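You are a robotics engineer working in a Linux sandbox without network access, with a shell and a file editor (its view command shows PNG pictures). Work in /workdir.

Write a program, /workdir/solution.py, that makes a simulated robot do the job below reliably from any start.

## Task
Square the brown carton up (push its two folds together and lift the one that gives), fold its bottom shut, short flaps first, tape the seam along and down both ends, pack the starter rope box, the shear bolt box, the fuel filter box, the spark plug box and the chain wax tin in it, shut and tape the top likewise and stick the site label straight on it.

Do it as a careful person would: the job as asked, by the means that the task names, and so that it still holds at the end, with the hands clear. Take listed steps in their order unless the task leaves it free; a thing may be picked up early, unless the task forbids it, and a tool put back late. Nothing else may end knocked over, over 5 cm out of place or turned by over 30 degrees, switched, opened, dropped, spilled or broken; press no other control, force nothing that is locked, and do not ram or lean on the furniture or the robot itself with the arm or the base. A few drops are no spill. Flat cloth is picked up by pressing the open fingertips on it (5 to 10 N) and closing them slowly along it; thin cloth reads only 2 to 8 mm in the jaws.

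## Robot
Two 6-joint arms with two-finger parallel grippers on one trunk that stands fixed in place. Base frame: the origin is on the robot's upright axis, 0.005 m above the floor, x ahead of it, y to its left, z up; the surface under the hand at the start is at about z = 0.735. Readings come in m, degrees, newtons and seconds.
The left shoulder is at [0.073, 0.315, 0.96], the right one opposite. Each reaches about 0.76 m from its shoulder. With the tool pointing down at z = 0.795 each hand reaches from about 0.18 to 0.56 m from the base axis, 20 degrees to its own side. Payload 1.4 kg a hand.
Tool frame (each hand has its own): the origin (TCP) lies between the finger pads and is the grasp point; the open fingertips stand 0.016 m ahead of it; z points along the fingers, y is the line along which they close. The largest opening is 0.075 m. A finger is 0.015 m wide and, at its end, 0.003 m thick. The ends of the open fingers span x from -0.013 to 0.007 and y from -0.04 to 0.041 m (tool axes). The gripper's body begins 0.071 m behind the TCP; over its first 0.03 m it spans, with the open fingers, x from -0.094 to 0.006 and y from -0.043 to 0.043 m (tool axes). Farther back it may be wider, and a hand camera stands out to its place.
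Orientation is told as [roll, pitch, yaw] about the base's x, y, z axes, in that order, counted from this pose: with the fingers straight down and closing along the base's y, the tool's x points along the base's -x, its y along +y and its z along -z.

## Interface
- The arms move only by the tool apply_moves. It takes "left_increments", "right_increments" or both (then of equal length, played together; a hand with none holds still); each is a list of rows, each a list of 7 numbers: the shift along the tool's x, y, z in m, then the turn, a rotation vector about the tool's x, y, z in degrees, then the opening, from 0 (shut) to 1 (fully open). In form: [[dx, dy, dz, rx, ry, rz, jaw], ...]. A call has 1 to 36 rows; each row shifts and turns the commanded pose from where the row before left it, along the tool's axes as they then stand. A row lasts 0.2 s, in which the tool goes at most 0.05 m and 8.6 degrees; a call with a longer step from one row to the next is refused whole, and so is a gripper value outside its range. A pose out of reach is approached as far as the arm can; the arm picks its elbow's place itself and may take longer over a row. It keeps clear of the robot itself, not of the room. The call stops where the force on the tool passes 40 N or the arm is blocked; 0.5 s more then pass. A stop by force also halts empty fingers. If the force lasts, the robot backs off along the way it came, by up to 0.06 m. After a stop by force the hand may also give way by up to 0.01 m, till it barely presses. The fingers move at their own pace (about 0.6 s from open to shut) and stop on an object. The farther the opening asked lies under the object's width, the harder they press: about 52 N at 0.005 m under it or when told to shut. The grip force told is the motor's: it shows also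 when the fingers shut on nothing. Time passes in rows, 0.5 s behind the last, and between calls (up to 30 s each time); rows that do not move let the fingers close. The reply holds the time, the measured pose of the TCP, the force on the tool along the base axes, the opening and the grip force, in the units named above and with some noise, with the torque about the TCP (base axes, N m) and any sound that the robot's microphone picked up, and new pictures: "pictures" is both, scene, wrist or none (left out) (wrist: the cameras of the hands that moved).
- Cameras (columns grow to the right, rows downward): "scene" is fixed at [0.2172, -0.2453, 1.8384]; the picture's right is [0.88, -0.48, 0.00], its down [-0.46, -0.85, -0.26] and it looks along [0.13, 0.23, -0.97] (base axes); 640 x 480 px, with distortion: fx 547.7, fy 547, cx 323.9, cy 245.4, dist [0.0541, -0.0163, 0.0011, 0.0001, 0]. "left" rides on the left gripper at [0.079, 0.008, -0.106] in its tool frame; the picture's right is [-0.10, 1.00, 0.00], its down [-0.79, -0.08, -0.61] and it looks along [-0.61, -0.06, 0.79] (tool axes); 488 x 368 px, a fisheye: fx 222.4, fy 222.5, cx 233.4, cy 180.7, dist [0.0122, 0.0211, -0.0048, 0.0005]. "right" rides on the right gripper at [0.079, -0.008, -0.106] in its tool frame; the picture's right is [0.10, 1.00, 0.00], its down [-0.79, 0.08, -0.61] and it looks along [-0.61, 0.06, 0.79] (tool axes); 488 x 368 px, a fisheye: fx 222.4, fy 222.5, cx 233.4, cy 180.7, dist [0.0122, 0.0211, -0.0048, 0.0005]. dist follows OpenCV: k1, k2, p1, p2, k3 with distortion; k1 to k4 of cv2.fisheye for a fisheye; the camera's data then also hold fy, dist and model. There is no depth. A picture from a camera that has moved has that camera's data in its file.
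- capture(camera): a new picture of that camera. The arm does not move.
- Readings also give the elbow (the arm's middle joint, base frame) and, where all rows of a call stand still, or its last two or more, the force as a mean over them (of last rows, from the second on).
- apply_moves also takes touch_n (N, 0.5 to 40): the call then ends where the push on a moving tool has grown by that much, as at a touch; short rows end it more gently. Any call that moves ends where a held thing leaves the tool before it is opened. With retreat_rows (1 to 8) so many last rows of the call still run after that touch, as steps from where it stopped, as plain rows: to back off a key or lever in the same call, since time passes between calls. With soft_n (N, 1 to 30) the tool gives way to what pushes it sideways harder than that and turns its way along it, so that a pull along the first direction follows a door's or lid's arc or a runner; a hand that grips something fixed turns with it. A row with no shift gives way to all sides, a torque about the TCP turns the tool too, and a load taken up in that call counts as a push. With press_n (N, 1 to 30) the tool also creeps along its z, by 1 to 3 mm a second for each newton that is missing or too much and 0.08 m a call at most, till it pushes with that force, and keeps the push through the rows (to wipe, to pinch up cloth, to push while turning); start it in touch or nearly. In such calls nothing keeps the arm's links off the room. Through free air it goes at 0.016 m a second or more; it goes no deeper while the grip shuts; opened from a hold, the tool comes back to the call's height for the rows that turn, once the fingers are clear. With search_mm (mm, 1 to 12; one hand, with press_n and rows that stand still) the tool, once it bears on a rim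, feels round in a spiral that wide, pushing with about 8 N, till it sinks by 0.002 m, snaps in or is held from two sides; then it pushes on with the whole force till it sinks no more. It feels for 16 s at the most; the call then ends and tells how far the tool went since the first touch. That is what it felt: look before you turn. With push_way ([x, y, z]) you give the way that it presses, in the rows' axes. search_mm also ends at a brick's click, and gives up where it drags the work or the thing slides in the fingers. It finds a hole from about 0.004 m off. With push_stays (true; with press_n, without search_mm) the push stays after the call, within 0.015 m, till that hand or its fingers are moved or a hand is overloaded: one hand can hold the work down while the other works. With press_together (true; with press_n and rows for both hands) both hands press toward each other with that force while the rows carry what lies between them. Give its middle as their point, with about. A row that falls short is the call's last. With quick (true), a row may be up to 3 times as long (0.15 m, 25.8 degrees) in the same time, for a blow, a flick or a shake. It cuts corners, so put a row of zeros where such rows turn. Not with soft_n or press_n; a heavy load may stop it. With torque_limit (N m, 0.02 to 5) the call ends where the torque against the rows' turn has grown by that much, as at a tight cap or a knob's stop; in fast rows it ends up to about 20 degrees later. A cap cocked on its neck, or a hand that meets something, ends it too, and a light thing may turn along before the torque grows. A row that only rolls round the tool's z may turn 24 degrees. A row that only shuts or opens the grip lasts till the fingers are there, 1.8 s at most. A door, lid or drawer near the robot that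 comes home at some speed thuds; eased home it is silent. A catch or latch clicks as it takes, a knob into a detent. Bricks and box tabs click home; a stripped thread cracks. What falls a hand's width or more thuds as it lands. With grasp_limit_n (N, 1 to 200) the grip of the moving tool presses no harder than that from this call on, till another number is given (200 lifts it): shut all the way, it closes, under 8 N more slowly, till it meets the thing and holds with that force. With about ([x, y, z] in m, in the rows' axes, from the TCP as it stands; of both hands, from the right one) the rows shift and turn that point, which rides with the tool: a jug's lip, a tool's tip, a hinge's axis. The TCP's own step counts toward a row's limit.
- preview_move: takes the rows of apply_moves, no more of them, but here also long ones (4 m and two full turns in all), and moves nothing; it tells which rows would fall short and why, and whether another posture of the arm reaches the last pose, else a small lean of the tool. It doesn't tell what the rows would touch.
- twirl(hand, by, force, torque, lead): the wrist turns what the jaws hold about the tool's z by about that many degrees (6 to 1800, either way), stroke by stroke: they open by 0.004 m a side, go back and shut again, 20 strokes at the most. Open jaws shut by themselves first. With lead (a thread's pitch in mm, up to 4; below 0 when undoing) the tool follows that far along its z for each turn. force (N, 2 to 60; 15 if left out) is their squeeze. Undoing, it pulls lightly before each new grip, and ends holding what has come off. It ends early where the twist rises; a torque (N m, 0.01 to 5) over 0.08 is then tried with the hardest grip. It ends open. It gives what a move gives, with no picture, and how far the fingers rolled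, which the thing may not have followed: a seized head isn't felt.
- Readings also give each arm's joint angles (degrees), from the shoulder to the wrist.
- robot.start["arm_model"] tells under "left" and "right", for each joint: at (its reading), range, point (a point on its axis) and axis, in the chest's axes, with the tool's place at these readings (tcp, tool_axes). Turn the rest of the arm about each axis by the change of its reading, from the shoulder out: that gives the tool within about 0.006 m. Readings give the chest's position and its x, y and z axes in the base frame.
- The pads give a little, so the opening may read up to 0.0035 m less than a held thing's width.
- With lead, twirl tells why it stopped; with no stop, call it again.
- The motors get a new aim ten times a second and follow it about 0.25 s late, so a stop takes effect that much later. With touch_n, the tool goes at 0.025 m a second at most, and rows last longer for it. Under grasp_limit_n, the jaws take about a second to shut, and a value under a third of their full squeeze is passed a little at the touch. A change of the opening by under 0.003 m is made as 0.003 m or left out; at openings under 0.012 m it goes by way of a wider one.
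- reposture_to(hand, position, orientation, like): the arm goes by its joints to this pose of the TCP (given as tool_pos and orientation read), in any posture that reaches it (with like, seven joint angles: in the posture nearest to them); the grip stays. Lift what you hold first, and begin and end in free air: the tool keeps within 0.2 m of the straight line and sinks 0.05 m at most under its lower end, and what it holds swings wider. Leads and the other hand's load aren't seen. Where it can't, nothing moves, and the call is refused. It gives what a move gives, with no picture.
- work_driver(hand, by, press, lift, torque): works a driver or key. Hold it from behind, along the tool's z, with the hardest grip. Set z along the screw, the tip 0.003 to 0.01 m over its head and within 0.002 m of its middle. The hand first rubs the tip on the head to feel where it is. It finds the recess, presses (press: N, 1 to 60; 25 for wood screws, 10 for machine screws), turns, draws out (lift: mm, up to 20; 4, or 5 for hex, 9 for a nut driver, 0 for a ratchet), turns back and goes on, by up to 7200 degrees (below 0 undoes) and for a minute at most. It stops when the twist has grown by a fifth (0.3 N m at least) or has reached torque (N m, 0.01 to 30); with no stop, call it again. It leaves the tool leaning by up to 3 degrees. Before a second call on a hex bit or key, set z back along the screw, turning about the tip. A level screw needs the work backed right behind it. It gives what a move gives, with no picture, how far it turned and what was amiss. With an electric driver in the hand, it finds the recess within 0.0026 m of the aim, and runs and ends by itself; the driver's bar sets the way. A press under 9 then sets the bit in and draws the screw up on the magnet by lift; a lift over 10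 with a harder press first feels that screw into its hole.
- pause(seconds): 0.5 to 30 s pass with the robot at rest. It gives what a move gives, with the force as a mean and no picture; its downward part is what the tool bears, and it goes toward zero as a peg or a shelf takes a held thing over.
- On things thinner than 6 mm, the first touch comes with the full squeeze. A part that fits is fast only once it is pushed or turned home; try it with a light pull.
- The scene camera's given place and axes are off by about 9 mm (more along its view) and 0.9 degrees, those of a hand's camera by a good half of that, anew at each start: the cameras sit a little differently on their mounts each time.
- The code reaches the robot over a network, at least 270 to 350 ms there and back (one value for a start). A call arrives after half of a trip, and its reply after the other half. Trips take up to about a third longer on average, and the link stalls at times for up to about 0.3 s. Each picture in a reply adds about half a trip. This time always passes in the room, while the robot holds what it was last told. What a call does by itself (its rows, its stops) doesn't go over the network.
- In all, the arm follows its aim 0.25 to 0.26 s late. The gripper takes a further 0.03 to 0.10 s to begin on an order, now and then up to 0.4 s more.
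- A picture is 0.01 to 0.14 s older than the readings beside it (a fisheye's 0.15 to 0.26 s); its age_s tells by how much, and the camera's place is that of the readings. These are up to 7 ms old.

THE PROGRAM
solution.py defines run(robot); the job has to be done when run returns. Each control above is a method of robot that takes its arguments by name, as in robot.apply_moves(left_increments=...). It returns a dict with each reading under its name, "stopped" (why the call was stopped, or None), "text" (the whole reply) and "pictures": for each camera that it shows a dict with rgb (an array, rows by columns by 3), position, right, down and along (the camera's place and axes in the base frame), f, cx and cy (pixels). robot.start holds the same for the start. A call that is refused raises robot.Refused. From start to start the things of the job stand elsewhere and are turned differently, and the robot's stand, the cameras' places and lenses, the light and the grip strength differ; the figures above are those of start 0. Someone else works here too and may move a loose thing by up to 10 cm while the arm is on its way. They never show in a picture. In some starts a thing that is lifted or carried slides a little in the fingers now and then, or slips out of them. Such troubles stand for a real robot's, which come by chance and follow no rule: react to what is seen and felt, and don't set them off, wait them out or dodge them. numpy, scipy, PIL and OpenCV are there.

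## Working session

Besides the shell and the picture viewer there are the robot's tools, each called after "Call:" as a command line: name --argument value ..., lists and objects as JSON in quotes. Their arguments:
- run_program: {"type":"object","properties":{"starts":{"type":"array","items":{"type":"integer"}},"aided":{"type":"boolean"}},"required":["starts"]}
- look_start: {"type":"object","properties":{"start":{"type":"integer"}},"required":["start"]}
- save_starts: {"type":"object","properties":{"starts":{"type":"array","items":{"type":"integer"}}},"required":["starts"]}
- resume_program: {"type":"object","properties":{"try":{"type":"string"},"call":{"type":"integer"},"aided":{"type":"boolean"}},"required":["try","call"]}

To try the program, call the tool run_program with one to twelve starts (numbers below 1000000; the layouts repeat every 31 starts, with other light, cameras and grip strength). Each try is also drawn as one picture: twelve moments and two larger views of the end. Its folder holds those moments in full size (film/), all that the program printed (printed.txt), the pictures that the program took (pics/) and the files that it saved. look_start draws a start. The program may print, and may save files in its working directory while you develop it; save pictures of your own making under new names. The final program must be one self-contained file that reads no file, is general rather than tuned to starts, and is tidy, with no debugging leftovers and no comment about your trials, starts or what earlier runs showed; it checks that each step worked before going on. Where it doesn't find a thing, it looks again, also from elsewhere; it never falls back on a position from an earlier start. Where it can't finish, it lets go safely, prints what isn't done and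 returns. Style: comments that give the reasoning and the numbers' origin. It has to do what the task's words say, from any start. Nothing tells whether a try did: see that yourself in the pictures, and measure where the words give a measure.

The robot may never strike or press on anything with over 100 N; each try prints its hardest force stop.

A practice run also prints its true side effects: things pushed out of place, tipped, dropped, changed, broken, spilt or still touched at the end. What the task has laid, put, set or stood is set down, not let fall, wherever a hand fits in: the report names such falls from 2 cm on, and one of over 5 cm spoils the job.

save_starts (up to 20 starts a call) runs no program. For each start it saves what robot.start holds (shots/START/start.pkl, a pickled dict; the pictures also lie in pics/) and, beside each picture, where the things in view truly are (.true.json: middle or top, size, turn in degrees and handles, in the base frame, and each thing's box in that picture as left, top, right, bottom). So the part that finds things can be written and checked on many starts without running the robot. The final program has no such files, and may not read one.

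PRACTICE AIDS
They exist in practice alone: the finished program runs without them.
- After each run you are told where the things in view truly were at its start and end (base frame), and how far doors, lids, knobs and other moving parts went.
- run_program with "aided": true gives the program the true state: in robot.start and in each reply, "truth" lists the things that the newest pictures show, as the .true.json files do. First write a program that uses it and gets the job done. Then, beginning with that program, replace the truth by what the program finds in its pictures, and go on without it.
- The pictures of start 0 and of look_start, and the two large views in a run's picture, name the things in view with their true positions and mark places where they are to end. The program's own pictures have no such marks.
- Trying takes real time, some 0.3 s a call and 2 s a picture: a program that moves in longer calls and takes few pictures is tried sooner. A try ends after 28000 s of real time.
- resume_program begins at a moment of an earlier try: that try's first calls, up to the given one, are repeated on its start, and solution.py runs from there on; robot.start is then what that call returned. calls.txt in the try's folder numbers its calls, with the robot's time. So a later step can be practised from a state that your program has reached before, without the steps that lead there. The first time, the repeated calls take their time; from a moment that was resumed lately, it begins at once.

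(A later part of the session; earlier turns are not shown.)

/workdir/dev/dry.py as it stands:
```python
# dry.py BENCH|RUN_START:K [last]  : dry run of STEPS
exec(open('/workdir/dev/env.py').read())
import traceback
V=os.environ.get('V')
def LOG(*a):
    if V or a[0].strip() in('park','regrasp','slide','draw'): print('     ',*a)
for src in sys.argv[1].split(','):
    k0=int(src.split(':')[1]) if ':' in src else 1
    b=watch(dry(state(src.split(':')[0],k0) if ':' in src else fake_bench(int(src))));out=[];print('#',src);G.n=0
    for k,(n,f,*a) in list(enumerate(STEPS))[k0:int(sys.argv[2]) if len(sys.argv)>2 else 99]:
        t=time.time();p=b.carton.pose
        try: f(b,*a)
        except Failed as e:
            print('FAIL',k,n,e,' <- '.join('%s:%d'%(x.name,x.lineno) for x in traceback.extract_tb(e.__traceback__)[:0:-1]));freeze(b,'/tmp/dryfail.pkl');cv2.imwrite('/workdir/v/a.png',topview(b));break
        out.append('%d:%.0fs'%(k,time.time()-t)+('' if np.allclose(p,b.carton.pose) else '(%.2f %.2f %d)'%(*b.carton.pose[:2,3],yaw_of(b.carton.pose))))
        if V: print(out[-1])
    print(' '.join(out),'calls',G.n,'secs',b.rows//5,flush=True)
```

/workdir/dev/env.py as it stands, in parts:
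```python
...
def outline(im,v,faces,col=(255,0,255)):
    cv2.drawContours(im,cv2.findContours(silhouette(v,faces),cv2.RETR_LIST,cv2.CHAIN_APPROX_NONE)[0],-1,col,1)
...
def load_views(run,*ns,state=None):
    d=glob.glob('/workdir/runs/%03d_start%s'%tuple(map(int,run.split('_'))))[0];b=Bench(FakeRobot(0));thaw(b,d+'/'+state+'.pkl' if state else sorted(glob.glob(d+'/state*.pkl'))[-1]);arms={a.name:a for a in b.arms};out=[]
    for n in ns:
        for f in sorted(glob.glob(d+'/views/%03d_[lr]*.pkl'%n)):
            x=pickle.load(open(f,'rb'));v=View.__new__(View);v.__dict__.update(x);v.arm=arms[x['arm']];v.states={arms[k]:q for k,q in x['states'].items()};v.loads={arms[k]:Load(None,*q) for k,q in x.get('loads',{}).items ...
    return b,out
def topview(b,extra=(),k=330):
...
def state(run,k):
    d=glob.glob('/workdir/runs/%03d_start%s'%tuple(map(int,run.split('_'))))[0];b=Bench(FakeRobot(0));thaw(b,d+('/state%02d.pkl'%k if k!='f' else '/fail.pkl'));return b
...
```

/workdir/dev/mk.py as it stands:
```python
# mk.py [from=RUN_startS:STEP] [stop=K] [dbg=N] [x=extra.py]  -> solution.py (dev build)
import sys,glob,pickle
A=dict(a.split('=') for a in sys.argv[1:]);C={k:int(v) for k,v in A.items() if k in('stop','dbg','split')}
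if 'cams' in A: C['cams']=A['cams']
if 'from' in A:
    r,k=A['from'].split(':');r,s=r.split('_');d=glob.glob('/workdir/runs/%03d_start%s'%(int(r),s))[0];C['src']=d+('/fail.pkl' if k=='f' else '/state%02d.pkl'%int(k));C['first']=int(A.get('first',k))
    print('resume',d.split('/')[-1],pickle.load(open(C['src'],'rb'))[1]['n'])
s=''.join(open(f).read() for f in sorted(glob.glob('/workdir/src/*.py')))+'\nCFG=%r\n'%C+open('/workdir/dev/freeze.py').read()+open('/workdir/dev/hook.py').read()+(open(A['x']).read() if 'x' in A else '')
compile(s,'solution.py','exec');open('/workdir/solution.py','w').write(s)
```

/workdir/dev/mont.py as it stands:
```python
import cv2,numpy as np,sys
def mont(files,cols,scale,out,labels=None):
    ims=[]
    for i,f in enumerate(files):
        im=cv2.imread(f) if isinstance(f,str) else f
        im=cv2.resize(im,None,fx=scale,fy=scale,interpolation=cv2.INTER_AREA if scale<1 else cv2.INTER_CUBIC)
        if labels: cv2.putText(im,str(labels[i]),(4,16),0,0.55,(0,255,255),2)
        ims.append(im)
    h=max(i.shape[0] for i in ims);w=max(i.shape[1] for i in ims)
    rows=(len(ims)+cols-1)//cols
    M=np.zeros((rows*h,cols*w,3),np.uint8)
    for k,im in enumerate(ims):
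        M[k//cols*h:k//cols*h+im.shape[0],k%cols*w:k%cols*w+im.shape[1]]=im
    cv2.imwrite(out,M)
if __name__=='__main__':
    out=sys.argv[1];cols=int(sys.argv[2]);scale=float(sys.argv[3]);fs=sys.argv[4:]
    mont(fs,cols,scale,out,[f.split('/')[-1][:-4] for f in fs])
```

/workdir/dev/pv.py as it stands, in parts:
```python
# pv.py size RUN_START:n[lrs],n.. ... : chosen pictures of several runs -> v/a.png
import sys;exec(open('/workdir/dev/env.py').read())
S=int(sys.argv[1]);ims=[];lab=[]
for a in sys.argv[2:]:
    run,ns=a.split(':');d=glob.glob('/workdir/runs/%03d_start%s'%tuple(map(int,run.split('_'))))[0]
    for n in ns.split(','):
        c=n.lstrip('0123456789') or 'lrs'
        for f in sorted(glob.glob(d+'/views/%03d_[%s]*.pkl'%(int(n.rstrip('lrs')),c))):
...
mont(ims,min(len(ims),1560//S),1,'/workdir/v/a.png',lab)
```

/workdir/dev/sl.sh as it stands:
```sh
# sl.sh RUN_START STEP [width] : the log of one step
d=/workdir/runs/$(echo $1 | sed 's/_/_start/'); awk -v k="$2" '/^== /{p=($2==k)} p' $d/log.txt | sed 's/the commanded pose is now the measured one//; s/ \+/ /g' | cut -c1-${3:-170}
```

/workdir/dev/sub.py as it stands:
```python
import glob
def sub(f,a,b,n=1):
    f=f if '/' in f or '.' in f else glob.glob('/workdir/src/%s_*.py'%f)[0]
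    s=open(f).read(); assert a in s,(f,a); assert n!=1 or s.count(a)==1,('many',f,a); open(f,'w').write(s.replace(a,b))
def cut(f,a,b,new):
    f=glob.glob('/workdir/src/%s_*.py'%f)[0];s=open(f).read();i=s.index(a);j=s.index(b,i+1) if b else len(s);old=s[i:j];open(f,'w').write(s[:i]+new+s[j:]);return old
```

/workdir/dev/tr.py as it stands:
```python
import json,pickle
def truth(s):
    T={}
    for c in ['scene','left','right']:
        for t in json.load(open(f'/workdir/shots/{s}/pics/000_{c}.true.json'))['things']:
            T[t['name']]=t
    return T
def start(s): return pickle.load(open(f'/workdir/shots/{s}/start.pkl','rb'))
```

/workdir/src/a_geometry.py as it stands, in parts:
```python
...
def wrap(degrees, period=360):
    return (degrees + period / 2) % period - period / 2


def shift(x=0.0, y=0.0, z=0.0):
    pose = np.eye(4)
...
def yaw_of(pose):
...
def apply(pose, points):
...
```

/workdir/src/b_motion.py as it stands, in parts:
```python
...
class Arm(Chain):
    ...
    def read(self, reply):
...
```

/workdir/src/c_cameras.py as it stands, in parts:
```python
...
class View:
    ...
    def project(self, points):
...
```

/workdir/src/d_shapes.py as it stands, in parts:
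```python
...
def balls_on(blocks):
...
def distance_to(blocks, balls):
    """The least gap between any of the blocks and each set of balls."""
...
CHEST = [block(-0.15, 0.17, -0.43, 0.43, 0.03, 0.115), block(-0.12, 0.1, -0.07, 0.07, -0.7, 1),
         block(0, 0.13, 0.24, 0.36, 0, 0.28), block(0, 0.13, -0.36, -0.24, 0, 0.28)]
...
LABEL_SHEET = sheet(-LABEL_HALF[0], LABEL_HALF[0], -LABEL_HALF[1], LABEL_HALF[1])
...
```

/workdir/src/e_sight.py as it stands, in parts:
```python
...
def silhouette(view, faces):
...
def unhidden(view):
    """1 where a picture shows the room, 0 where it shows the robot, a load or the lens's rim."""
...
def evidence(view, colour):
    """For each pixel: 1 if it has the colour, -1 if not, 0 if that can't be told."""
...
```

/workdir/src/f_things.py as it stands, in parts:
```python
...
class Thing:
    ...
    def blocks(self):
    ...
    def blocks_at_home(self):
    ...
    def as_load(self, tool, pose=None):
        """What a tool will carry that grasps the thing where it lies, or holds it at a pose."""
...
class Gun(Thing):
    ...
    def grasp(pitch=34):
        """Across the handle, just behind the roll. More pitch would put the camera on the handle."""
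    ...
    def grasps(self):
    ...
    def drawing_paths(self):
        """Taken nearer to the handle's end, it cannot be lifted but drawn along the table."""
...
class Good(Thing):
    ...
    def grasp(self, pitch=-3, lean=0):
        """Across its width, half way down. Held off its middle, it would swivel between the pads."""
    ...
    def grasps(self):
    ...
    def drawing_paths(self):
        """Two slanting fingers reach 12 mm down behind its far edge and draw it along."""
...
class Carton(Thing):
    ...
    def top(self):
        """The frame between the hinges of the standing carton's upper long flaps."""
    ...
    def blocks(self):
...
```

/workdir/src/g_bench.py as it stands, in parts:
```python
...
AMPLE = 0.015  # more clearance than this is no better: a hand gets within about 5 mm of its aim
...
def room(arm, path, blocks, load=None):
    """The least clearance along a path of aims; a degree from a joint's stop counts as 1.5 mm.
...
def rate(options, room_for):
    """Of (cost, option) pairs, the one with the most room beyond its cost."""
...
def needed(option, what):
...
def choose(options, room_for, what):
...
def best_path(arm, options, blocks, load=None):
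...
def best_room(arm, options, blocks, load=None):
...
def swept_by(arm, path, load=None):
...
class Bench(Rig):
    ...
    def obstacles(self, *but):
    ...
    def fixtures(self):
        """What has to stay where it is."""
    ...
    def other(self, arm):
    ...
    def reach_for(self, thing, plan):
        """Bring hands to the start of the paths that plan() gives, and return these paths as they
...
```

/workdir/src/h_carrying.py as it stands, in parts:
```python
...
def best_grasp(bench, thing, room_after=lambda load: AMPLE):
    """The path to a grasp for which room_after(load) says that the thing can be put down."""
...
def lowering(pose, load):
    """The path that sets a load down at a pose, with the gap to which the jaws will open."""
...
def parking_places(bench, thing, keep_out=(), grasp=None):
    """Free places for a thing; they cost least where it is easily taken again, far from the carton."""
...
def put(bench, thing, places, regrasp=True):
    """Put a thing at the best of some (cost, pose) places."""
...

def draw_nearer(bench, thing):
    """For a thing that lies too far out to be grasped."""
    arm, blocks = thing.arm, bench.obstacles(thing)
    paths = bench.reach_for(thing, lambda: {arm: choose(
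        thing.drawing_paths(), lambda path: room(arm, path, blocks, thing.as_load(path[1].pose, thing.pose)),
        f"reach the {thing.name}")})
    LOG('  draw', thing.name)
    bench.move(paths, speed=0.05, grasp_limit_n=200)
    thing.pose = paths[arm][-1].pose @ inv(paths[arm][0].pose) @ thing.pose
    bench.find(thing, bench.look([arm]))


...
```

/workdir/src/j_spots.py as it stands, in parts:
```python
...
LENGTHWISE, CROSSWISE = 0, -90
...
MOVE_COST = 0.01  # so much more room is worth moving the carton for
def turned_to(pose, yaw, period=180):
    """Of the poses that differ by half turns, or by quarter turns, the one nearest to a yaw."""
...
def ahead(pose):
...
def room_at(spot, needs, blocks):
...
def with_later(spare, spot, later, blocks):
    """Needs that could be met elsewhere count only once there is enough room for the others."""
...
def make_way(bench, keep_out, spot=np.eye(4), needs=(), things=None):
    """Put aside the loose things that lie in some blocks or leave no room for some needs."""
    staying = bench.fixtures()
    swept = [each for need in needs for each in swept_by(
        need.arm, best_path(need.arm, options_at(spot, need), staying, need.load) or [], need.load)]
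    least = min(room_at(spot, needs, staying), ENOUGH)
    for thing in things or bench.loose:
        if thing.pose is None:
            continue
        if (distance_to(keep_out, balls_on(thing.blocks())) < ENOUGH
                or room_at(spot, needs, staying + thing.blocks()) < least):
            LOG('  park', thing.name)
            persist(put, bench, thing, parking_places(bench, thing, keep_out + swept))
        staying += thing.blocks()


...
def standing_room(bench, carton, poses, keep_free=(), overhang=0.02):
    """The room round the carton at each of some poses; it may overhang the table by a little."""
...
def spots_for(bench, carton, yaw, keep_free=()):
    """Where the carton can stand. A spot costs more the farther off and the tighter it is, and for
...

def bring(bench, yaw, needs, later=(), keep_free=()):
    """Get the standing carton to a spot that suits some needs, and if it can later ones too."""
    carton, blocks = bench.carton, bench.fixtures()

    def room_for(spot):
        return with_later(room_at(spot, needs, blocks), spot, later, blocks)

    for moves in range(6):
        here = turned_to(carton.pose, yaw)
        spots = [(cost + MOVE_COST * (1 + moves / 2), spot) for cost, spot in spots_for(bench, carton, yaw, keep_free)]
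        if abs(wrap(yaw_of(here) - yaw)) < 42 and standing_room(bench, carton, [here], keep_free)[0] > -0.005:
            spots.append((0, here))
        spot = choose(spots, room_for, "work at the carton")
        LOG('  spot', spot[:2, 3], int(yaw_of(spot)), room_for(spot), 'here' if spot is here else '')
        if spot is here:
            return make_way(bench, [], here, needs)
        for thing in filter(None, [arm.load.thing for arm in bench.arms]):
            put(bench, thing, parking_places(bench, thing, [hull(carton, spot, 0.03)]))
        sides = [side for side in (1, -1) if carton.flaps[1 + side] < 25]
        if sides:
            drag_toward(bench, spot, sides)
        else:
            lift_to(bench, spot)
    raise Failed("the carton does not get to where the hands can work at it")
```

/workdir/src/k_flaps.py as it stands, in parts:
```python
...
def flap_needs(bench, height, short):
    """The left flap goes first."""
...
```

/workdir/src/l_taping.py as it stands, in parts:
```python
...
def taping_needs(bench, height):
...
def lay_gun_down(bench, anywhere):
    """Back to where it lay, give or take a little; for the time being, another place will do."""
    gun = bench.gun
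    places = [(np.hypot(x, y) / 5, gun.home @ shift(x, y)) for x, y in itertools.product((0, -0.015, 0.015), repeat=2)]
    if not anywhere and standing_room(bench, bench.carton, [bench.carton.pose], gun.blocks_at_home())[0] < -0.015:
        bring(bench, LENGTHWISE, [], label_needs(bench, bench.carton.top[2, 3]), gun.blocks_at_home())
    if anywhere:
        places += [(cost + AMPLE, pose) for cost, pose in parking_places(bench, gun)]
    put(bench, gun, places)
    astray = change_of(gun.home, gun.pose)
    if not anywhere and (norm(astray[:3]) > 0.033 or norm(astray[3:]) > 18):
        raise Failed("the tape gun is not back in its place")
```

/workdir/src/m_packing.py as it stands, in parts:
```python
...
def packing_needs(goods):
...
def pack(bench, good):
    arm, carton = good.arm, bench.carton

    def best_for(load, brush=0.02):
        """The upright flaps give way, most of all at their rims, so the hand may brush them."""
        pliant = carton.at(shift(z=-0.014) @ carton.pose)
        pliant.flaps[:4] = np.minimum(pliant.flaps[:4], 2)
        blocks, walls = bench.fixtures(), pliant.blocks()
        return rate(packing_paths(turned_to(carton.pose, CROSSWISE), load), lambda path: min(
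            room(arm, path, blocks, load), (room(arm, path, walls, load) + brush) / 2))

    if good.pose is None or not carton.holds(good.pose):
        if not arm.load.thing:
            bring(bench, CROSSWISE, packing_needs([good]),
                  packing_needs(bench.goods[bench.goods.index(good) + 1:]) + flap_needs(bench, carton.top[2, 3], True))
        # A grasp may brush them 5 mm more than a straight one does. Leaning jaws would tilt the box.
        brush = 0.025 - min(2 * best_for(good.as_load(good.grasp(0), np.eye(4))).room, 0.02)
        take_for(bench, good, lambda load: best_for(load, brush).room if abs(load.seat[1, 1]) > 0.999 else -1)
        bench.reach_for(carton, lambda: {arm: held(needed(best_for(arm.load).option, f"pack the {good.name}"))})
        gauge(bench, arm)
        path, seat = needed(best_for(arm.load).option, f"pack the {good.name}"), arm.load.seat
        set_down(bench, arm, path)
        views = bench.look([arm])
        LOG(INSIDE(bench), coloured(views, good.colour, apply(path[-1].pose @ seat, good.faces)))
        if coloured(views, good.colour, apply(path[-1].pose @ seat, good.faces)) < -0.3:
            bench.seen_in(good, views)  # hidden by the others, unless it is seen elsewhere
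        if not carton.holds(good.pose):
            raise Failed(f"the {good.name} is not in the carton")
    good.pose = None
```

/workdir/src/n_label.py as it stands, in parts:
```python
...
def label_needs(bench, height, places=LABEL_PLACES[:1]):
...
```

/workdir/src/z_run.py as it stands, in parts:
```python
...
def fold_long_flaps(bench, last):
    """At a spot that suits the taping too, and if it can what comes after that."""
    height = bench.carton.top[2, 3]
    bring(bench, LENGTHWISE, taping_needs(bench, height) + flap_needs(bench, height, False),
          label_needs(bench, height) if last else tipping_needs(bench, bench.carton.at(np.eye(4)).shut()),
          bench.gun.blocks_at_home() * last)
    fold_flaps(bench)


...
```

```bash
cd /workdir && cat > /tmp/t1.py <<'EOF'
exec(open('/workdir/dev/env.py').read())
b=state('133_45',14);c=b.carton;h=c.top[2,3]
needs=taping_needs(b,h)+flap_needs(b,h,False)
for kf in (b.gun.blocks_at_home(),()):
    S=spots_for(b,c,0,kf);R=[(room_at(s,needs,b.fixtures()),co,s) for co,s in S]
    R.sort(key=lambda x:-x[0]);print(len(S),[(round(r*1e3,1),round(co*1e3,1),s[:2,3].round(3).tolist(),int(yaw_of(s))) for r,co,s in R[:6]])
a=topview(b,b.gun.blocks_at_home());b2=state('133_44','f');cv2.imwrite('v/a.png',np.hstack([a,topview(b2)]))
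g=b2.goods[2]
for name,bl in (('all',b2.obstacles(g)),('fix+carton',b2.fixtures()+b2.carton.blocks()),('fix',b2.fixtures()),('none',CHEST)):
    print(name,rate(g.drawing_paths(),lambda p:room(g.arm,p,bl,g.as_load(p[1].pose,g.pose)))[:2],best_room(g.arm,g.grasps(),bl))
EOF
python3 /tmp/t1.py; sh dev/sl.sh 133_47 18 150;  sh dev/sl.sh 133_54 7 190
```

```text
927 [(np.float64(3.8), np.float64(9.4), [0.46, 0.025], 24), (np.float64(0.6), np.float64(11.5), [0.48, 0.05], 18), (np.float64(0.5), np.float64(2.7), [0.46, 0.05], 24), (-1000.0, np.float64(15.1), [0.38, 0.3], 12), (-1000.0, np.float64(12.1), [0.4, 0.225], 12), (-1000.0, np.float64(13.7), [0.4, 0.25], 6)]
1680 [(np.float64(14.4), np.float64(0.9), [0.48, -0.075], 12), (np.float64(13.9), np.float64(1.2), [0.5, -0.075], 12), (np.float64(13.8), np.float64(6.9), [0.48, -0.1], 12), (np.float64(13.6), np.float64(1.5), [0.5, -0.125], 6), (np.float64(13.1), np.float64(7.1), [0.5, -0.15], 6), (np.float64(13.1), np.float64(1.4), [0.5, -0.1], 12)]
all (-1.0, -1.0) -1.0
fix+carton (-1.0, -1.0) 0.014182329645472272
fix (-1.0, -1.0) 0.014182329645472272
none (-1.0, -1.0) 0.014182329645472272
== 18 press it down #353 t=1158 cpu=89
 fit #356 carton [ 0.478 -0.071] [-172 89 90 90 90 90] m0.73 1589 d[-1 1 0] bbf=90 btf=90 fbf=90 ftf=90 lbf=89 ltf=91 lw=91 rbf=89 brown=[0.473, 0.004
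 label (array([-0.001, -0.005, -0.007, -1.49 ]), np.float64(0.2531525835310165), np.float64(433.0023926120723)) -82 bf=89 brown=[0.473, 0.004] 9
 FAILED #356 the label is not to be seen on the carton
 fit #361 carton [ 0.478 -0.071] [-171 89 90 90 90 90] m0.84 1473 d[0 0 0] bbf=90 btf=90 fbf=90 ftf=90 lbf=89 ltf=91 lw=91 rbf=89 brown=[0.473, 0.004]
 label (array([ 0.005, -0.004, -0.008, 0.39 ]), np.float64(0.3409252536887517), np.float64(428.2598009355791)) -82 bf=89 brown=[0.473, 0.004] 9
 FAILED #361 the label is not to be seen on the carton
 fit #366 carton [ 0.478 -0.072] [-171 88 90 90 90 90] m0.67 1425 d[ 0 -1 0] bbf=90 btf=90 fbf=90 ftf=90 lbf=89 ltf=91 lw=91 rbf=89 brown=[0.473, 0.00
 label (array([ 0.005, -0.001, -0.008, -1.182]), np.float64(1.0), np.float64(428.9299092091363)) -82 bf=89 brown=[0.473, 0.004] 9
 fit #369 carton [ 0.476 -0.07 ] [-174 88 90 90 90 90] m0.70 854 d[-2 2 -3] bbf=90 btf=90 fbf=90 ftf=90 lbf=89 ltf=91 lw=91 rtf=94 brown=[0.473, 0.004
 fit #376 carton [ 0.478 -0.071] [-171 88 90 90 90 90] m0.79 1514 d[ 2 -1 2] bbf=90 btf=90 fbf=90 ftf=90 lbf=89 ltf=91 lw=91 rbf=89 brown=[0.473, 0.00
 label (array([-0. , -0.003, -0.009, 0.781]), np.float64(0.6016418589440016), np.float64(427.1654661498488)) -82 bf=89 brown=[0.473, 0.004] 9
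== 7 turn the carton over #139 t=473 cpu=51
 spot [ 0.409 -0.027] 15 0.015 here
 tip [ 0.44 -0.025] 12 ['left', 'right'] 0.015
 fit #141 carton [ 0.412 -0.024] [15 90 90 90 90 90] m0.91 1242 d[3 3 0] bbf=90 fbf=90 lbf=98 lw=91 rbf=95 brown=[0.437, -0.1] 15
 became 0.9111 0.3937
 fit #145 carton [ 0.452 -0.026] [19 91 90 90 90 90] m0.89 1308 d[12 -1 7] bbf=90 fbf=90 lbf=97 lw=91 brown=[0.481, -0.1] -71
 tip [ 0.46 -0.025] 18 ['left'] 0.015
 fit #148 carton [ 0.452 -0.028] [19 90 90 90 90 90] m0.81 1477 d[ 0 -2 -1] bbf=90 lbf=97 lw=91 brown=[0.481, -0.1] -71
 > astride #149 t=509 |l e[-1 -1 -2] 1d F[-2 1 0] g75 |r e[-1 1 -1] 1d F[0 1 2] g74 bbf=90 fbf=90 lbf=97 lw=91 brown=[0.481, -0.1] -71
 > pinched #151 t=514 |l e[ 6 -8 10] 2d F[-1 2 1] g24 |r e[-1 1 -1] 1d F[0 1 1] g74 bbf=90 fbf=90 lbf=97 ltf=-7 lw=91 brown=[0.492, -0.101] -86
 !! #152 {'stopped': 'stopped in row 12 (left hand): the held thing left the tool; ', 'heard': 'thud'} |l e[94 31 56] 0d F[-1 0 0] g0 |r e[-1 1 -1] 1d F[0 1 0] g74
 FAILED #154 a move ended early (stopped in row 12 (left hand): the held thing left the tool; )
 became 0.8514 0.4813
 fit #158 carton [ 0.393 -0.06 ] [16 89 2 1 4 3] m0.85 1228 d[-67 -35 -2] fbf=90 rbf=93 brown=[0.418, -0.135] -164
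```

View /workdir/v/a.png

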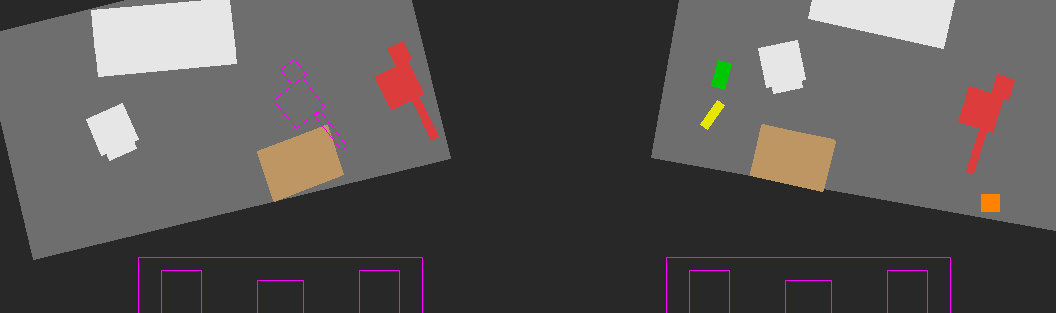

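```bash
cd /workdir && python3 dev/pv.py 330 133_47:356,366 >/dev/null; cat src/e_sight.py
```

```text
# ---------------------------------------------------------------- finding things in pictures

# Colours with the table taken as neutral grey of brightness 1: the hue and how far it may be off,
# the least and greatest saturation, and the least brightness.
COLOURS = {"card": (31, 7, 0.25, 0.6, 0.35), "roll": (24, 14, 0.45, 1, 0.45),
           "blue": (220, 20, 0.22, 1, 0.6), "red": (0, 11, 0.28, 1, 0.5),
           "green": (124, 30, 0.22, 1, 0.4), "yellow": (47, 8, 0.36, 1, 0.6),
           "orange": (20, 7, 0.36, 1, 0.6), "handle": (0, 15, 0.22, 1, 0.45),
           "white": (0, 360, -1, 0.16, 1.3), "table": (0, 360, -1, 0.09, 0.62)}


def ramp(value, width):
    return np.clip(value / width, -1, 1)


def sample(image, pixels):
    """An image's values at pixels of any shape; zero outside."""
    grid = np.float32(pixels).reshape(len(pixels), -1, 2)
    values = cv2.remap(image, grid, None, cv2.INTER_LINEAR)
    return values.reshape(pixels.shape[:-1] + image.shape[2:])


def rims(faces, count=6):
    """Points round each face, close enough together for a fisheye's bent lines."""
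    shares = (np.arange(count) / count)[:, None]
    points = faces[:, :, None] + (np.roll(faces, -1, 1) - faces)[:, :, None] * shares
    return points.reshape(len(faces), 4 * count, 3)


def silhouette(view, faces):
    mask = np.zeros(view.rgb.shape[:2], np.uint8)
    points = apply(view.inverse, rims(faces))
    for outline in view.pixels(points[points[..., 2].max(1) > 0]):
        cv2.fillPoly(mask, [np.int32(outline * 16)], 1, shift=4)
    return mask


def unhidden(view):
    """1 where a picture shows the room, 0 where it shows the robot, a load or the lens's rim."""
    rows, columns = view.rgb.shape[:2]
    hidden = np.uint8(norm(np.dstack(np.meshgrid(range(columns), range(rows))) - view.centre)
                      > 1.08 * view.focal[0])
    for arm, (_, gap) in view.states.items():
        frames = arm.links(view.joints(arm))
        wedge = np.array([[a[i - 1], a[i], b[i], b[i - 1]] for a, b in zip(FINGER, FINGER[1:])
                          for i in range(4)]) + gap / 2 * Y
        hidden |= silhouette(view, apply(frames[-1], np.vstack([wedge, wedge * [1, -1, 1], PALM])))
        balls = moved(view.inverse, body_balls(frames))
        for ball in balls[(balls[:, 3] > 0.01) & (balls[:, 2] > balls[:, 3])]:
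            size = view.focal[0] * np.arcsin(ball[3] / norm(ball[:3]))
            cv2.circle(hidden, np.int32(view.pixels(ball[:3])).tolist(), int(size), 1, -1)
    for arm, load in view.loads.items():
        for pose, half in load.blocks:
            hidden |= silhouette(view, apply(arm.links(view.joints(arm))[-1] @ pose, CUBE * half))
    return 1 - cv2.dilate(hidden, np.ones((9, 9)))


def balance(views):
    """Learn the table's colour in one camera: the bluish grey among all that is seen at its height."""
    ground = np.mgrid[0.3:0.62:0.01, -0.45:0.45:0.01, 0:1].reshape(3, -1).T
    shown = np.vstack([sample(view.rgb * unhidden(view)[..., None], view.project(ground))
                       for view in views]).astype(float)
    shown = shown[shown.min(1) > 50]
    warmth = (shown[:, 0] - shown[:, 2]) / shown.sum(1)
    low, high = np.percentile(warmth, [8, 40])
    return np.median(shown[(warmth > low) & (warmth < high)], axis=0)


def prepare(view):
    if not view.maps:
        view.maps["hsv"] = cv2.cvtColor(np.float32(view.rgb / view.arm.grey), cv2.COLOR_RGB2HSV)
        view.maps["unhidden"] = unhidden(view)


def evidence(view, colour):
    """For each pixel: 1 if it has the colour, -1 if not, 0 if that can't be told."""
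    prepare(view)
    if colour == "gun":
        return np.maximum(evidence(view, "handle"), evidence(view, "roll"))
    if colour not in view.maps:
        hue, saturation, value = np.moveaxis(view.maps["hsv"], -1, 0)
        middle, off, least, most, bright = COLOURS[colour]
        found = np.min([ramp(off - np.abs(wrap(hue - middle)), 3), ramp(value - bright, 0.15),
                        ramp(saturation - least, 0.1)], axis=0)
        pale = ramp(most + 0.04 * (most == 1) - saturation, 0.04)
        # What is too deep a brown for card may be tape on it as well as the roll beside it.
        found = np.minimum(found, np.maximum(pale, 0) if colour == "card" else pale)
        # Closing wipes out print and slits.
        found = cv2.morphologyEx(np.float32(found), cv2.MORPH_CLOSE, np.ones((5, 5)))
        view.maps[colour] = found * view.maps["unhidden"]
    return view.maps[colour]


def coloured(views, colour, faces, but=CUBE[:0]):
    """Whether some faces show a colour, from -1 to 1, where some others would not cover them."""
    said = np.concatenate([evidence(view, colour)[silhouette(view, faces) > silhouette(view, but)]
                           for view in views])
    return said.sum() / (np.abs(said).sum() + 30)


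CELL = 0.005
GROUND = np.dstack(np.mgrid[0.05:0.95:CELL, -0.85:0.85:CELL])


def from_above(views, colour, height):
    """What the views say of a colour on a level plane; only what lies in it shows alike in all."""
    plane = np.dstack([GROUND, np.full(GROUND.shape[:2], height)])
    said = np.array([sample(evidence(view, colour), view.project(plane))
                     / norm(plane - view.pose[:3, 3]) ** 2 for view in views])
    return np.float32(said.sum(0) / (np.abs(said).sum(0) + 0.3))


def likely_places(plan, faces, yaws):
    """(score, x, y, yaw) for each yaw, best first: where the faces, seen from above, lie on the
    colour and have none of it round them."""
    reach = int(norm(faces[..., :2]).max() / CELL) + 4
    places = []
    for yaw in yaws:
        inside = np.zeros((2 * reach + 1,) * 2, np.float32)
        for face in apply(turn(Z, yaw), faces):
            cv2.fillPoly(inside, [np.int32((face[:, 1::-1] / CELL + reach) * 16)], 1, shift=4)
        around = cv2.dilate(inside, np.ones((7, 7))) - inside
        score = cv2.filter2D(plan, -1, inside / inside.sum() - around / around.sum(),
                             borderType=cv2.BORDER_CONSTANT) / 2
        places.append((score.max(), *GROUND.reshape(-1, 2)[score.argmax()], yaw))
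    return sorted(places, reverse=True)


def outline_misses(view, colour, faces, reach, in_sight):
    """Along a model's outline: which of its rim points show, their outward normals and lengths in
    the picture, and how far out (in pixels; nan if nowhere near) the colour ends there."""
    ends = view.project(rims(faces, 12))
    middles = ends[:, 1::2].reshape(-1, 2)
    along = (np.roll(ends[:, ::2], -1, 1) - ends[:, ::2]).reshape(-1, 2)
    normals = unit(along[:, ::-1] * [1, -1])
    mask = np.float32(cv2.morphologyEx(silhouette(view, faces), cv2.MORPH_CLOSE, np.ones((9, 9))))
    sides = sample(mask, middles - 1.5 * normals) - sample(mask, middles + 1.5 * normals)
    shows = np.flatnonzero((np.abs(sides) > 0.6) & (sample(in_sight, middles) > 0))
    if not len(shows):
        return shows, np.zeros((0, 2)), np.zeros(0), np.zeros(0)
    normals = normals[shows] * np.sign(sides[shows, None])
    steps = np.arange(-reach - 3, reach + 3.1, 0.5)
    profile = sample(evidence(view, colour), middles[shows, None] + steps[:, None] * normals[:, None])
    runs = cv2.blur(profile, (5, 1))
    inner, outer = runs[:, 3:-9], -runs[:, 9:-3]
    edge = (inner + outer) * (np.minimum(inner, outer) > 0.25)
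    best = (edge * (1 - 0.25 * (steps[6:-6] / max(reach, 8)) ** 2)).argmax(1)
    misses = np.where(edge.max(1) > 0, steps[6:-6][best], np.nan)
    return shows, normals, np.minimum(norm(along[shows]), 25), misses


Fit = namedtuple("Fit", "values match shown doubt")
# How far from the outline, in pixels, the edges are sought in each round of a fit.
FROM_AFAR = (30, 25, 20, 14, 10, 7, 5, 4, 3, 3)


def unscreened(view, point, blocks):
    """1 where a picture shows neither the robot nor one of the blocks that are nearer than a point."""
    prepare(view)
    mask, eye = view.maps["unhidden"], view.pose[:3, 3]
    for pose, half in blocks:
        if norm(pose[:3, 3] - eye) < norm(point - eye):
            mask = mask & ~silhouette(view, apply(pose, CUBE * half))
    return mask


def fit(views, model, values, doubt, reaches=FROM_AFAR[3:], screens=()):
    """Adjust a model's values until its outlines lie on the colours' edges in all the views.

    model(values) gives {colour: faces}. match is the share of the outline that lies within two
    pixels of an edge, shown the outline's length in pixels, doubt what is left of the first doubt.
    """
    first, doubt = np.array(values, float), np.array(doubt, float)
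    values = first.copy()
    middle = np.vstack(list(model(values).values())).mean((0, 1))
    sights = [unscreened(view, middle, screens) for view in views]
    for reach in reaches:
        parts = model(values)
        varied = [model(values + change) for change in np.diag(doubt * 1e-3)]
        normal, slope = np.eye(len(values)), (first - values) / doubt
        matched = shown = 0.0
        for colour, faces in parts.items():
            points = np.array([rims(each[colour], 12)[:, 1::2].reshape(-1, 3)
                               for each in [parts] + varied])
            for view, in_sight in zip(views, sights):
                shows, normals, lengths, misses = outline_misses(view, colour, faces, max(reach, 6), in_sight)
                pixels = view.project(points[:, shows])
                effect = ((pixels[1:] - pixels[0]) * normals).sum(-1) / 1e-3
                # About every 20 pixels of outline count as one measurement good to a pixel; close
                # by, where a pixel is under 1.5 mm, that is the unit instead.
                size = np.maximum(0.0015 * view.focal[0] / norm(points[0, shows] - view.pose[:3, 3]), 1)
                lengths = lengths / size
                weights = np.nan_to_num(lengths / 20 / (size ** 2 + (2.5 * misses / reach) ** 2))
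                normal += effect * weights @ effect.T
                slope += effect @ (weights * np.nan_to_num(misses))
                matched += lengths[np.abs(misses) <= 2 * size].sum()
                shown += lengths.sum()
        values += np.linalg.solve(normal, slope) * doubt
    return Fit(values, matched / max(shown, 1), shown, np.sqrt(np.diag(inv(normal))) * doubt)
```

View /workdir/v/a.png

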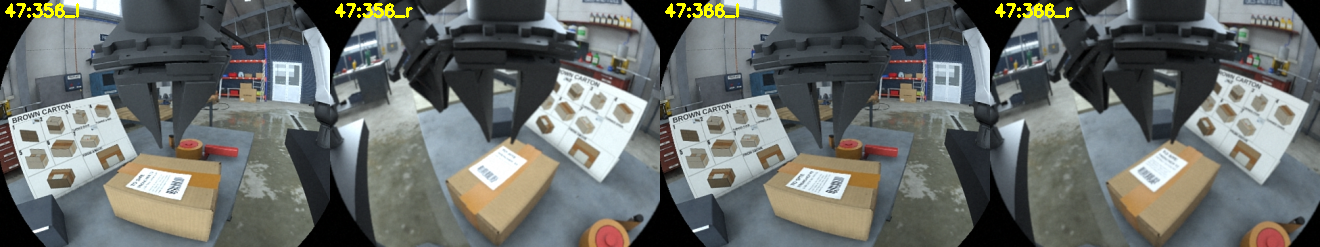

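```bash
cd /workdir && cat > /tmp/t1.py <<'EOF'
exec(open('/workdir/dev/env.py').read())
b,V=load_views('133_47',356,366,state='state18');out=[]
for v in V:
    e=evidence(v,'white');im=cv2.cvtColor(np.uint8((e+1)*127),cv2.COLOR_GRAY2BGR);F=apply(ahead(b.carton.top)@b.label_place,LABEL_SHEET)
    outline(im,v,F);c=v.project(F.mean((0,1))[None])[0].astype(int);out.append(cv2.resize(im[c[1]-55:c[1]+55,c[0]-70:c[0]+70],None,fx=2,fy=2))
    m=silhouette(v,F)>0;print(np.percentile(v.maps['hsv'][m],[20,50,80],axis=0)[:,1:].T.ravel(),v.arm.grey)
cv2.imwrite('v/a.png',np.hstack(out))
EOF
python3 /tmp/t1.py; grep -h "^  label (" runs/13[03]_*/log.txt | sed 's/np.float64//g; s/array//' | cut -c9-75 | awk '{printf "%s | ", $0} NR%2==0{print ""}' | sed 's/ \+/ /g; s/\(\.[0-9][0-9][0-9]\)[0-9]*/\1/g'
```

```text
[0.104 0.165 0.184 1.631 2.198 2.288] [111. 126. 135.]
[0.116 0.16  0.163 1.714 2.008 2.024] [126. 142. 150.]
[0.078 0.096 0.153 1.45  1.946 2.09 ] [111. 126. 135.]
[0.075 0.096 0.129 1.492 1.802 1.905] [126. 142. 150.]
(([-0.001, -0.006, -0.004, 1.745]), (0.448), (407.482 | (([ 0.005, 0.003, -0.007, -3.22 ]), (0.529), (426.499 | 
(([-0.005, 0.002, -0.006, -0.036]), (1.0), (383.849)) - | (([ 0. , -0. , -0.006, -0.517]), (1.0), (384.001)) -7 | 
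(([-0.002, -0.001, -0.006, 0.046]), (1.0), (402.271)) - | (([-0. , -0. , -0.006, -0.161]), (1.0), (402.211)) -7 | 
(([ 0.005, -0. , -0.004, -1.015]), (1.0), (396.538)) -7 | (([ 0. , 0.001, -0.006, 0.948]), (1.0), (396.749)) - | 
(([-0.004, 0.002, -0.007, -0.822]), (0.873), (400.090 | (([ 0. , 0. , -0.007, -0.511]), (0.874), (400.842 | 
(([-0.003, 0.003, -0.005, -0.255]), (0.944), (391.589 | (([-0. , -0.001, -0.004, 0.059]), (0.901), (392.402 | 
(([-0.001, -0.005, -0.007, -1.49 ]), (0.253), (433.002 | (([ 0.005, -0.004, -0.008, 0.39 ]), (0.340), (428.259 | 
(([ 0.005, -0.001, -0.008, -1.182]), (1.0), (428.929)) -8 | (([-0. , -0.003, -0.009, 0.781]), (0.601), (427.165 | 
(([-0.002, 0.001, -0.006, -0.076]), (0.983), (384.439 | (([ 0.001, 0.001, -0.007, 0.375]), (1.0), (382.576)) -7 | 
(([-0.001, 0.002, -0.006, 0.925]), (0.984), (409.517 | (([ 0.001, -0. , -0.007, 0.195]), (0.970), (396.420 | 
(([-0.004, -0.001, -0.006, 0.716]), (1.0), (390.117)) -6 | (([ 0.001, -0. , -0.006, -0.384]), (1.0), (390.445)) -6 | 
(([ 0.003, -0.004, -0.007, 0.34 ]), (1.0), (406.419)) -8 | (([-0.001, 0.001, -0.007, -0.367]), (1.0), (404.476)) -8 | 
(([-0.001, 0.002, -0.009, 2.297]), (1.0), (390.610)) -6 | (([-0. , -0. , -0.009, -0.208]), (1.0), (390.051)) -6 | 
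(([-0. , 0.003, -0.006, -0.093]), (1.0), (398.085)) - | (([-0.001, 0. , -0.006, 0.45 ]), (1.0), (397.844)) - | 
(([-0.002, -0.001, -0.006, 0.031]), (1.0), (390.121)) -6 | (([ 0. , 0. , -0.008, 0.137]), (1.0), (388.830)) -6 | 
(([-0.002, 0.002, -0.005, -0.053]), (0.951), (390.776 | (([-0. , 0. , -0.006, 0.561]), (0.934), (390.254 | 
```

View /workdir/v/a.png

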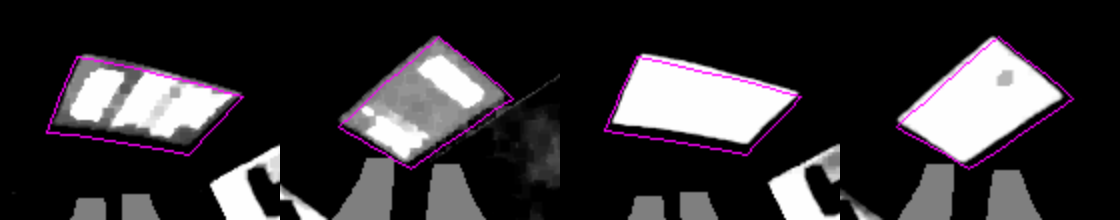

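```bash
cd /workdir && cat > /tmp/e1.py <<'EOF'
exec(open('/workdir/dev/sub.py').read())
sub('e','''        view.maps["unhidden"] = unhidden(view)
''','''        view.maps["hsv"][view.rgb.min(-1) > 225, 1] = 0  # overexposed, it has lost the light's tint
        view.maps["unhidden"] = unhidden(view)
''')
cut('h','def draw_nearer(bench, thing):','    LOG(\'  draw\'','''def best_drawing(thing, blocks):
    return rate(thing.drawing_paths(),
                lambda path: room(thing.arm, path, blocks, thing.as_load(path[1].pose, thing.pose))).option


def access_to(thing, blocks):
    """The blocks that an arm sweeps to grasp a thing, or else to draw it nearer."""
    path = best_path(thing.arm, thing.grasps(), blocks) or best_drawing(thing, blocks)
    return swept_by(thing.arm, path, thing.as_load(path[1].pose, thing.pose)) if path else []


def get_at(bench, thing):
    """For a thing that cannot be grasped: put aside what is in the way, or draw the thing nearer."""
    arm = thing.arm
    others = [other for other in bench.loose if other.pose is not None and best_grasp(bench, other)]
    make_way(bench, access_to(thing, bench.obstacles(thing, *others)), things=others)
    if best_grasp(bench, thing):
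        return
    paths = bench.reach_for(thing, lambda: {
        arm: needed(best_drawing(thing, bench.obstacles(thing)), f"reach the {thing.name}")})
''')
sub('h','            draw_nearer(bench, thing)','            get_at(bench, thing)')
sub('j','    for thing in things or bench.loose:','    for thing in bench.loose if things is None else things:')
cut('j','def bring(bench, yaw','        LOG(\'  spot\'','''def bring(bench, yaw, needs, later=(), keep_free=(), at_cost=1.0):
    """Get the standing carton to a spot that suits some needs, and if it can later ones too.
    It takes up blocks that are to be kept free only at some cost."""
    carton, blocks = bench.carton, bench.fixtures()

    def room_for(spot):
        return with_later(room_at(spot, needs, blocks), spot, later, blocks)

    for moves in range(6):
        here = turned_to(carton.pose, yaw)
        spots = [(cost + extra + MOVE_COST * (1 + moves / 2), spot) for extra, free in ((0, keep_free), (at_cost, ()))
                 for cost, spot in spots_for(bench, carton, yaw, free)]
        if abs(wrap(yaw_of(here) - yaw)) < 42:
            spots += [(extra, here) for extra, free in ((0, keep_free), (at_cost, ()))
                      if standing_room(bench, carton, [here], free)[0] > -0.005]
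        spot = choose(spots, room_for, "work at the carton")
''')
sub('z','bench.gun.blocks_at_home() * last)','bench.gun.blocks_at_home() * last, 1.3 * MOVE_COST)')
sub('m','''            bring(bench, CROSSWISE, packing_needs([good]),
                  packing_needs(bench.goods[bench.goods.index(good) + 1:]) + flap_needs(bench, carton.top[2, 3], True))
''','''            later = packing_needs(bench.goods[bench.goods.index(good) + 1:]) + flap_needs(bench, carton.top[2, 3], True)
            hemmed_in = not access_to(good, bench.obstacles(*bench.loose))
            bring(bench, CROSSWISE, packing_needs([good]), later, access_to(good, bench.fixtures()) * hemmed_in)
''')
EOF
python3 /tmp/e1.py; V=1 python3 dev/dry.py 133_45:14 | grep -v "False\|True\|folded\|stands\|peel"| cut -c1-150;  python3 dev/dry.py 133_44:10 | cut -c1-250; python3 dev/mk.py from=133_54:7 stop=8 dbg=1 split=1 cams=wrist
```

```text
# 133_45:14
        spot [ 0.48  -0.075] 12 0.01435007484266697 
        spot [ 0.48  -0.075] 12 0.014365295291132774 here
14:6s(0.48 -0.08 -167)
        take tape gun 
         shut (18, 48, 14)  
15:1s
        regrasp tape gun
FAIL 16 put the tape gun back there is no room to handle the tape gun needed:44 <- choose:49 <- take_for:195 <- put:151 <- lay_gun_down:155
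14:6s(0.48 -0.08 -167) 15:1s calls 37 secs 136
# 133_44:10
        park spark plug box
        regrasp fuel filter box
10:5s(0.48 0.05 -101) 11:2s 12:8s(0.50 -0.10 -77) 13:3s 14:4s(0.50 -0.10 -173) 15:1s 16:2s 17:3s 18:1s 19:0s calls 137 secs 473
resume 133_start54 139
```

```bash
cd /workdir && cat > /tmp/e1.py <<'EOF'
exec(open('/workdir/dev/sub.py').read())
cut('l','    gun = bench.gun\n    places =','    put(bench, gun, places)','''    gun, carton = bench.gun, bench.carton
    places = [(np.hypot(x, y) / 5, gun.home @ shift(x, y)) for x, y in itertools.product((0, -0.015, 0.015), repeat=2)]
    load = gun.as_load(gun.grasp(), np.eye(4))
    homeward = swept_by(gun.arm, lowering(gun.home, load), load)
    if anywhere:
        places += [(cost + AMPLE, pose) for cost, pose in parking_places(bench, gun)]
    elif distance_to(homeward, balls_on(carton.blocks())) < -0.004:
        bring(bench, LENGTHWISE, [], label_needs(bench, carton.top[2, 3]), homeward)
''')
EOF
python3 /tmp/e1.py; V=1 python3 dev/dry.py 133_45:14 | grep -v "False\|True\|folded\|stands\|peel"| cut -c1-150; cat > /tmp/t1.py <<'EOF'
exec(open('/workdir/dev/env.py').read())
for f in sorted(glob.glob('runs/13[03]_*/state16.pkl')):
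    r=f.split('/')[1].replace('start','');b=state(r,16);gun=b.gun;load=gun.as_load(gun.grasp(),np.eye(4))
    print(r,int(1e3*distance_to(swept_by(gun.arm,lowering(gun.home,load),load),balls_on(b.carton.blocks()))),end='; ')
EOF
python3 /tmp/t1.py; grep -n -A12 "^def distance_to\|^def balls_on" src/d_shapes.py; python3 dev/mk.py from=133_54:7 stop=8 dbg=1 split=1 cams=wrist
```

```text
# 133_45:14
        spot [ 0.48  -0.075] 12 0.01435007484266697 
        spot [ 0.48  -0.075] 12 0.014365295291132774 here
14:6s(0.48 -0.08 -167)
        take tape gun 
         shut (18, 48, 14)  
15:1s
        spot [0.46  0.075] 0 0.015 
        down 
        spot [0.46  0.075] 0 0.015 here
        take tape gun 
        down 
16:5s(0.46 0.08 -180)
        spot [0.46  0.075] 0 0.013304030917462017 here
        label grip [2] 0.015
17:3s
        label (array([0., 0., 0., 0.]), 1, 999) None 
        label (array([0., 0., 0., 0.]), 1, 999) None 
18:2s
19:0s
14:6s(0.48 -0.08 -167) 15:1s 16:5s(0.46 0.08 -180) 17:3s 18:2s 19:0s calls 76 secs 281
130_32 73; 130_35 124; 130_36 30; 130_38 160; 130_40 156; 133_43 163; 133_47 141; 133_48 116; 133_53 67; 133_54 105; 133_58 59; 133_59 42; 133_60 295; 133_61 57; 133_73 71; 47:def balls_on(blocks):
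48-    return balls_round(np.vstack([apply(pose, CUBE[:4] * half) for pose, half in blocks]), 0.03)
49-
50-
51-def moved(pose, balls):
52-    """Balls (x, y, z, radius) carried by one pose or by each of an array of poses."""
53-    centres = balls[:, :3] @ pose[..., :3, :3].mT + pose[..., None, :3, 3]
54-    return np.concatenate([centres, np.broadcast_to(balls[:, 3:], centres[..., :1].shape)], -1)
55-
56-
57:def distance_to(blocks, balls):
58-    """The least gap between any of the blocks and each set of balls."""
59-    least = np.ones(balls.shape[:-2])
60-    for pose, half in blocks:
61-        out = np.abs((balls[..., :3] - pose[:3, 3]) @ pose[:3, :3]) - half
62-        gaps = norm(np.maximum(out, 0)) + np.minimum(out.max(-1), 0) - balls[..., 3]
63-        least = np.minimum(least, gaps.min(-1))
64-    return least
65-
66-
67-# A finger is a wedge: its sections' height over the tip, extent along -x, and thickness.
68-FINGER = np.vstack([sheet(-width, 0.006, 0, thick, TIP - height) for height, width, thick in [
69-    (0, 0.009, 0.003), (0.01, 0.016, 0.004), (0.02, 0.025, 0.006), (0.03, 0.035, 0.009),
resume 133_start54 139
```

Call:
resume_program --try "133_start54" --call 139 --aided true

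```text
start 54: the program ran to its end; ended at 600 s after 75 calls; force stops 0; side effects: none; picture: runs/134_start54/film.png
truly, at the start (base frame, m): brown carton middle [0.483, 0.14, 0.745], turned -73.0 degrees; starter rope box middle [0.429, 0.503, 0.755], turned -89.0 degrees; brown carton inside top [0.441, 0.127, 0.822], turned -73.0 degrees; shear bolt box middle [0.327, 0.407, 0.758], turned -21.0 degrees; fuel filter box middle [0.315, 0.534, 0.762], turned 159.0 degrees; spark plug box middle [0.45, 0.334, 0.756], turned 94.0 degrees; chain wax tin middle [0.453, -0.39, 0.761], turned 28.0 degrees; site label middle [0.569, 0.393, 0.818], turned -75.0 degrees; brown carton back bottom flap middle [0.441, -0.029, 0.754], turned to 0.0 degrees (shut 90.0, open 0.0); brown carton front bottom flap middle [0.398, 0.114, 0.745], turned to 0.0 degrees (shut 90.0, open 0.0); brown carton right bottom flap middle [0.455, -0.062, 0.748], turned to -0.0 degrees (shut 90.0, open 0.0); brown carton left bottom flap middle [0.392, 0.149, 0.751], turned to 0.0 degrees (shut 90.0, open 0.0); brown carton back wall middle [0.526, -0.004, 0.754], turned to 178.0 degrees (shut 90.0, open 0.0); brown carton right wall middle [0.536, -0.038, 0.748], turned to 2.0 degrees (shut 90.0, open 0.0); brown carton left wall middle [0.473, 0.173, 0.751], turned to 2.0 degrees (shut 90.0, open 0.0); label feeder middle [0.594, 0.4, 0.781], turned -75.0 degrees
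truly, at the end (base frame, m): brown carton middle [0.46, -0.068, 0.796], turned -167.0 degrees; starter rope box middle [0.429, 0.503, 0.755], turned -89.0 degrees; shear bolt box middle [0.327, 0.407, 0.758], turned -21.0 degrees; fuel filter box middle [0.315, 0.534, 0.762], turned 159.0 degrees; spark plug box middle [0.359, 0.61, 0.756], turned -170.0 degrees; chain wax tin middle [0.453, -0.39, 0.761], turned 28.0 degrees; site label middle [0.569, 0.393, 0.818], turned -75.0 degrees; brown carton back top flap middle [0.429, 0.083, 0.884], turned to 0.4 degrees (shut 90.0, open 0.0); brown carton right top flap middle [0.337, -0.017, 0.881], turned to 1.2 degrees (shut 90.0, open 0.0); brown carton front top flap middle [0.46, -0.067, 0.884], turned to 1.2 degrees (shut 90.0, open 0.0); brown carton right wall middle [0.336, -0.017, 0.796], turned to 91.3 degrees (shut 90.0, open 0.0); brown carton back wall middle [0.429, 0.083, 0.796], turned to 88.7 degrees (shut 90.0, open 0.0); brown carton left top flap middle [0.553, 0.033, 0.881], turned to 0.8 degrees (shut 90.0, open 0.0); brown carton right bottom flap middle [0.373, -0.01, 0.75], turned to 92.3 degrees (shut 90.0, open 0.0); brown carton front bottom flap middle [0.452, -0.03, 0.745], turned to 90.4 degrees (shut 90.0, open 0.0); brown carton back bottom flap middle [0.438, 0.046, 0.745], turned to 90.5 degrees (shut 90.0, open 0.0)
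truly, parts that move: brown carton back bottom flap turns from 90 (shut) to 0 (open) degrees: 0 at the start, -7.3 to 90.7 on the way, 90.5 at the end; brown carton front bottom flap turns from 90 (shut) to 0 (open) degrees: 0 at the start, -1.5 to 90.5 on the way, 90.4 at the end; brown carton right bottom flap turns from 90 (shut) to 0 (open) degrees: -0 at the start, -0.7 to 160 on the way, 92.3 at the end; brown carton left bottom flap turns from 90 (shut) to 0 (open) degrees: 0 at the start, 0 to 159.5 on the way, 93.7 at the end; brown carton back wall turns from 90 (shut) to 0 (open) degrees: 178 at the start, 45 to 178 on the way, 88.7 at the end; brown carton right wall turns from 90 (shut) to 0 (open) degrees: 2 at the start, 2 to 135 on the way, 91.3 at the end; brown carton left wall turns from 90 (shut) to 0 (open) degrees: 2 at the start, 2 to 135 on the way, 91.3 at the end; brown carton left top flap turns from 90 (shut) to 0 (open) degrees: 0 at the start, -9.1 to 2.2 on the way, 0.8 at the end
```

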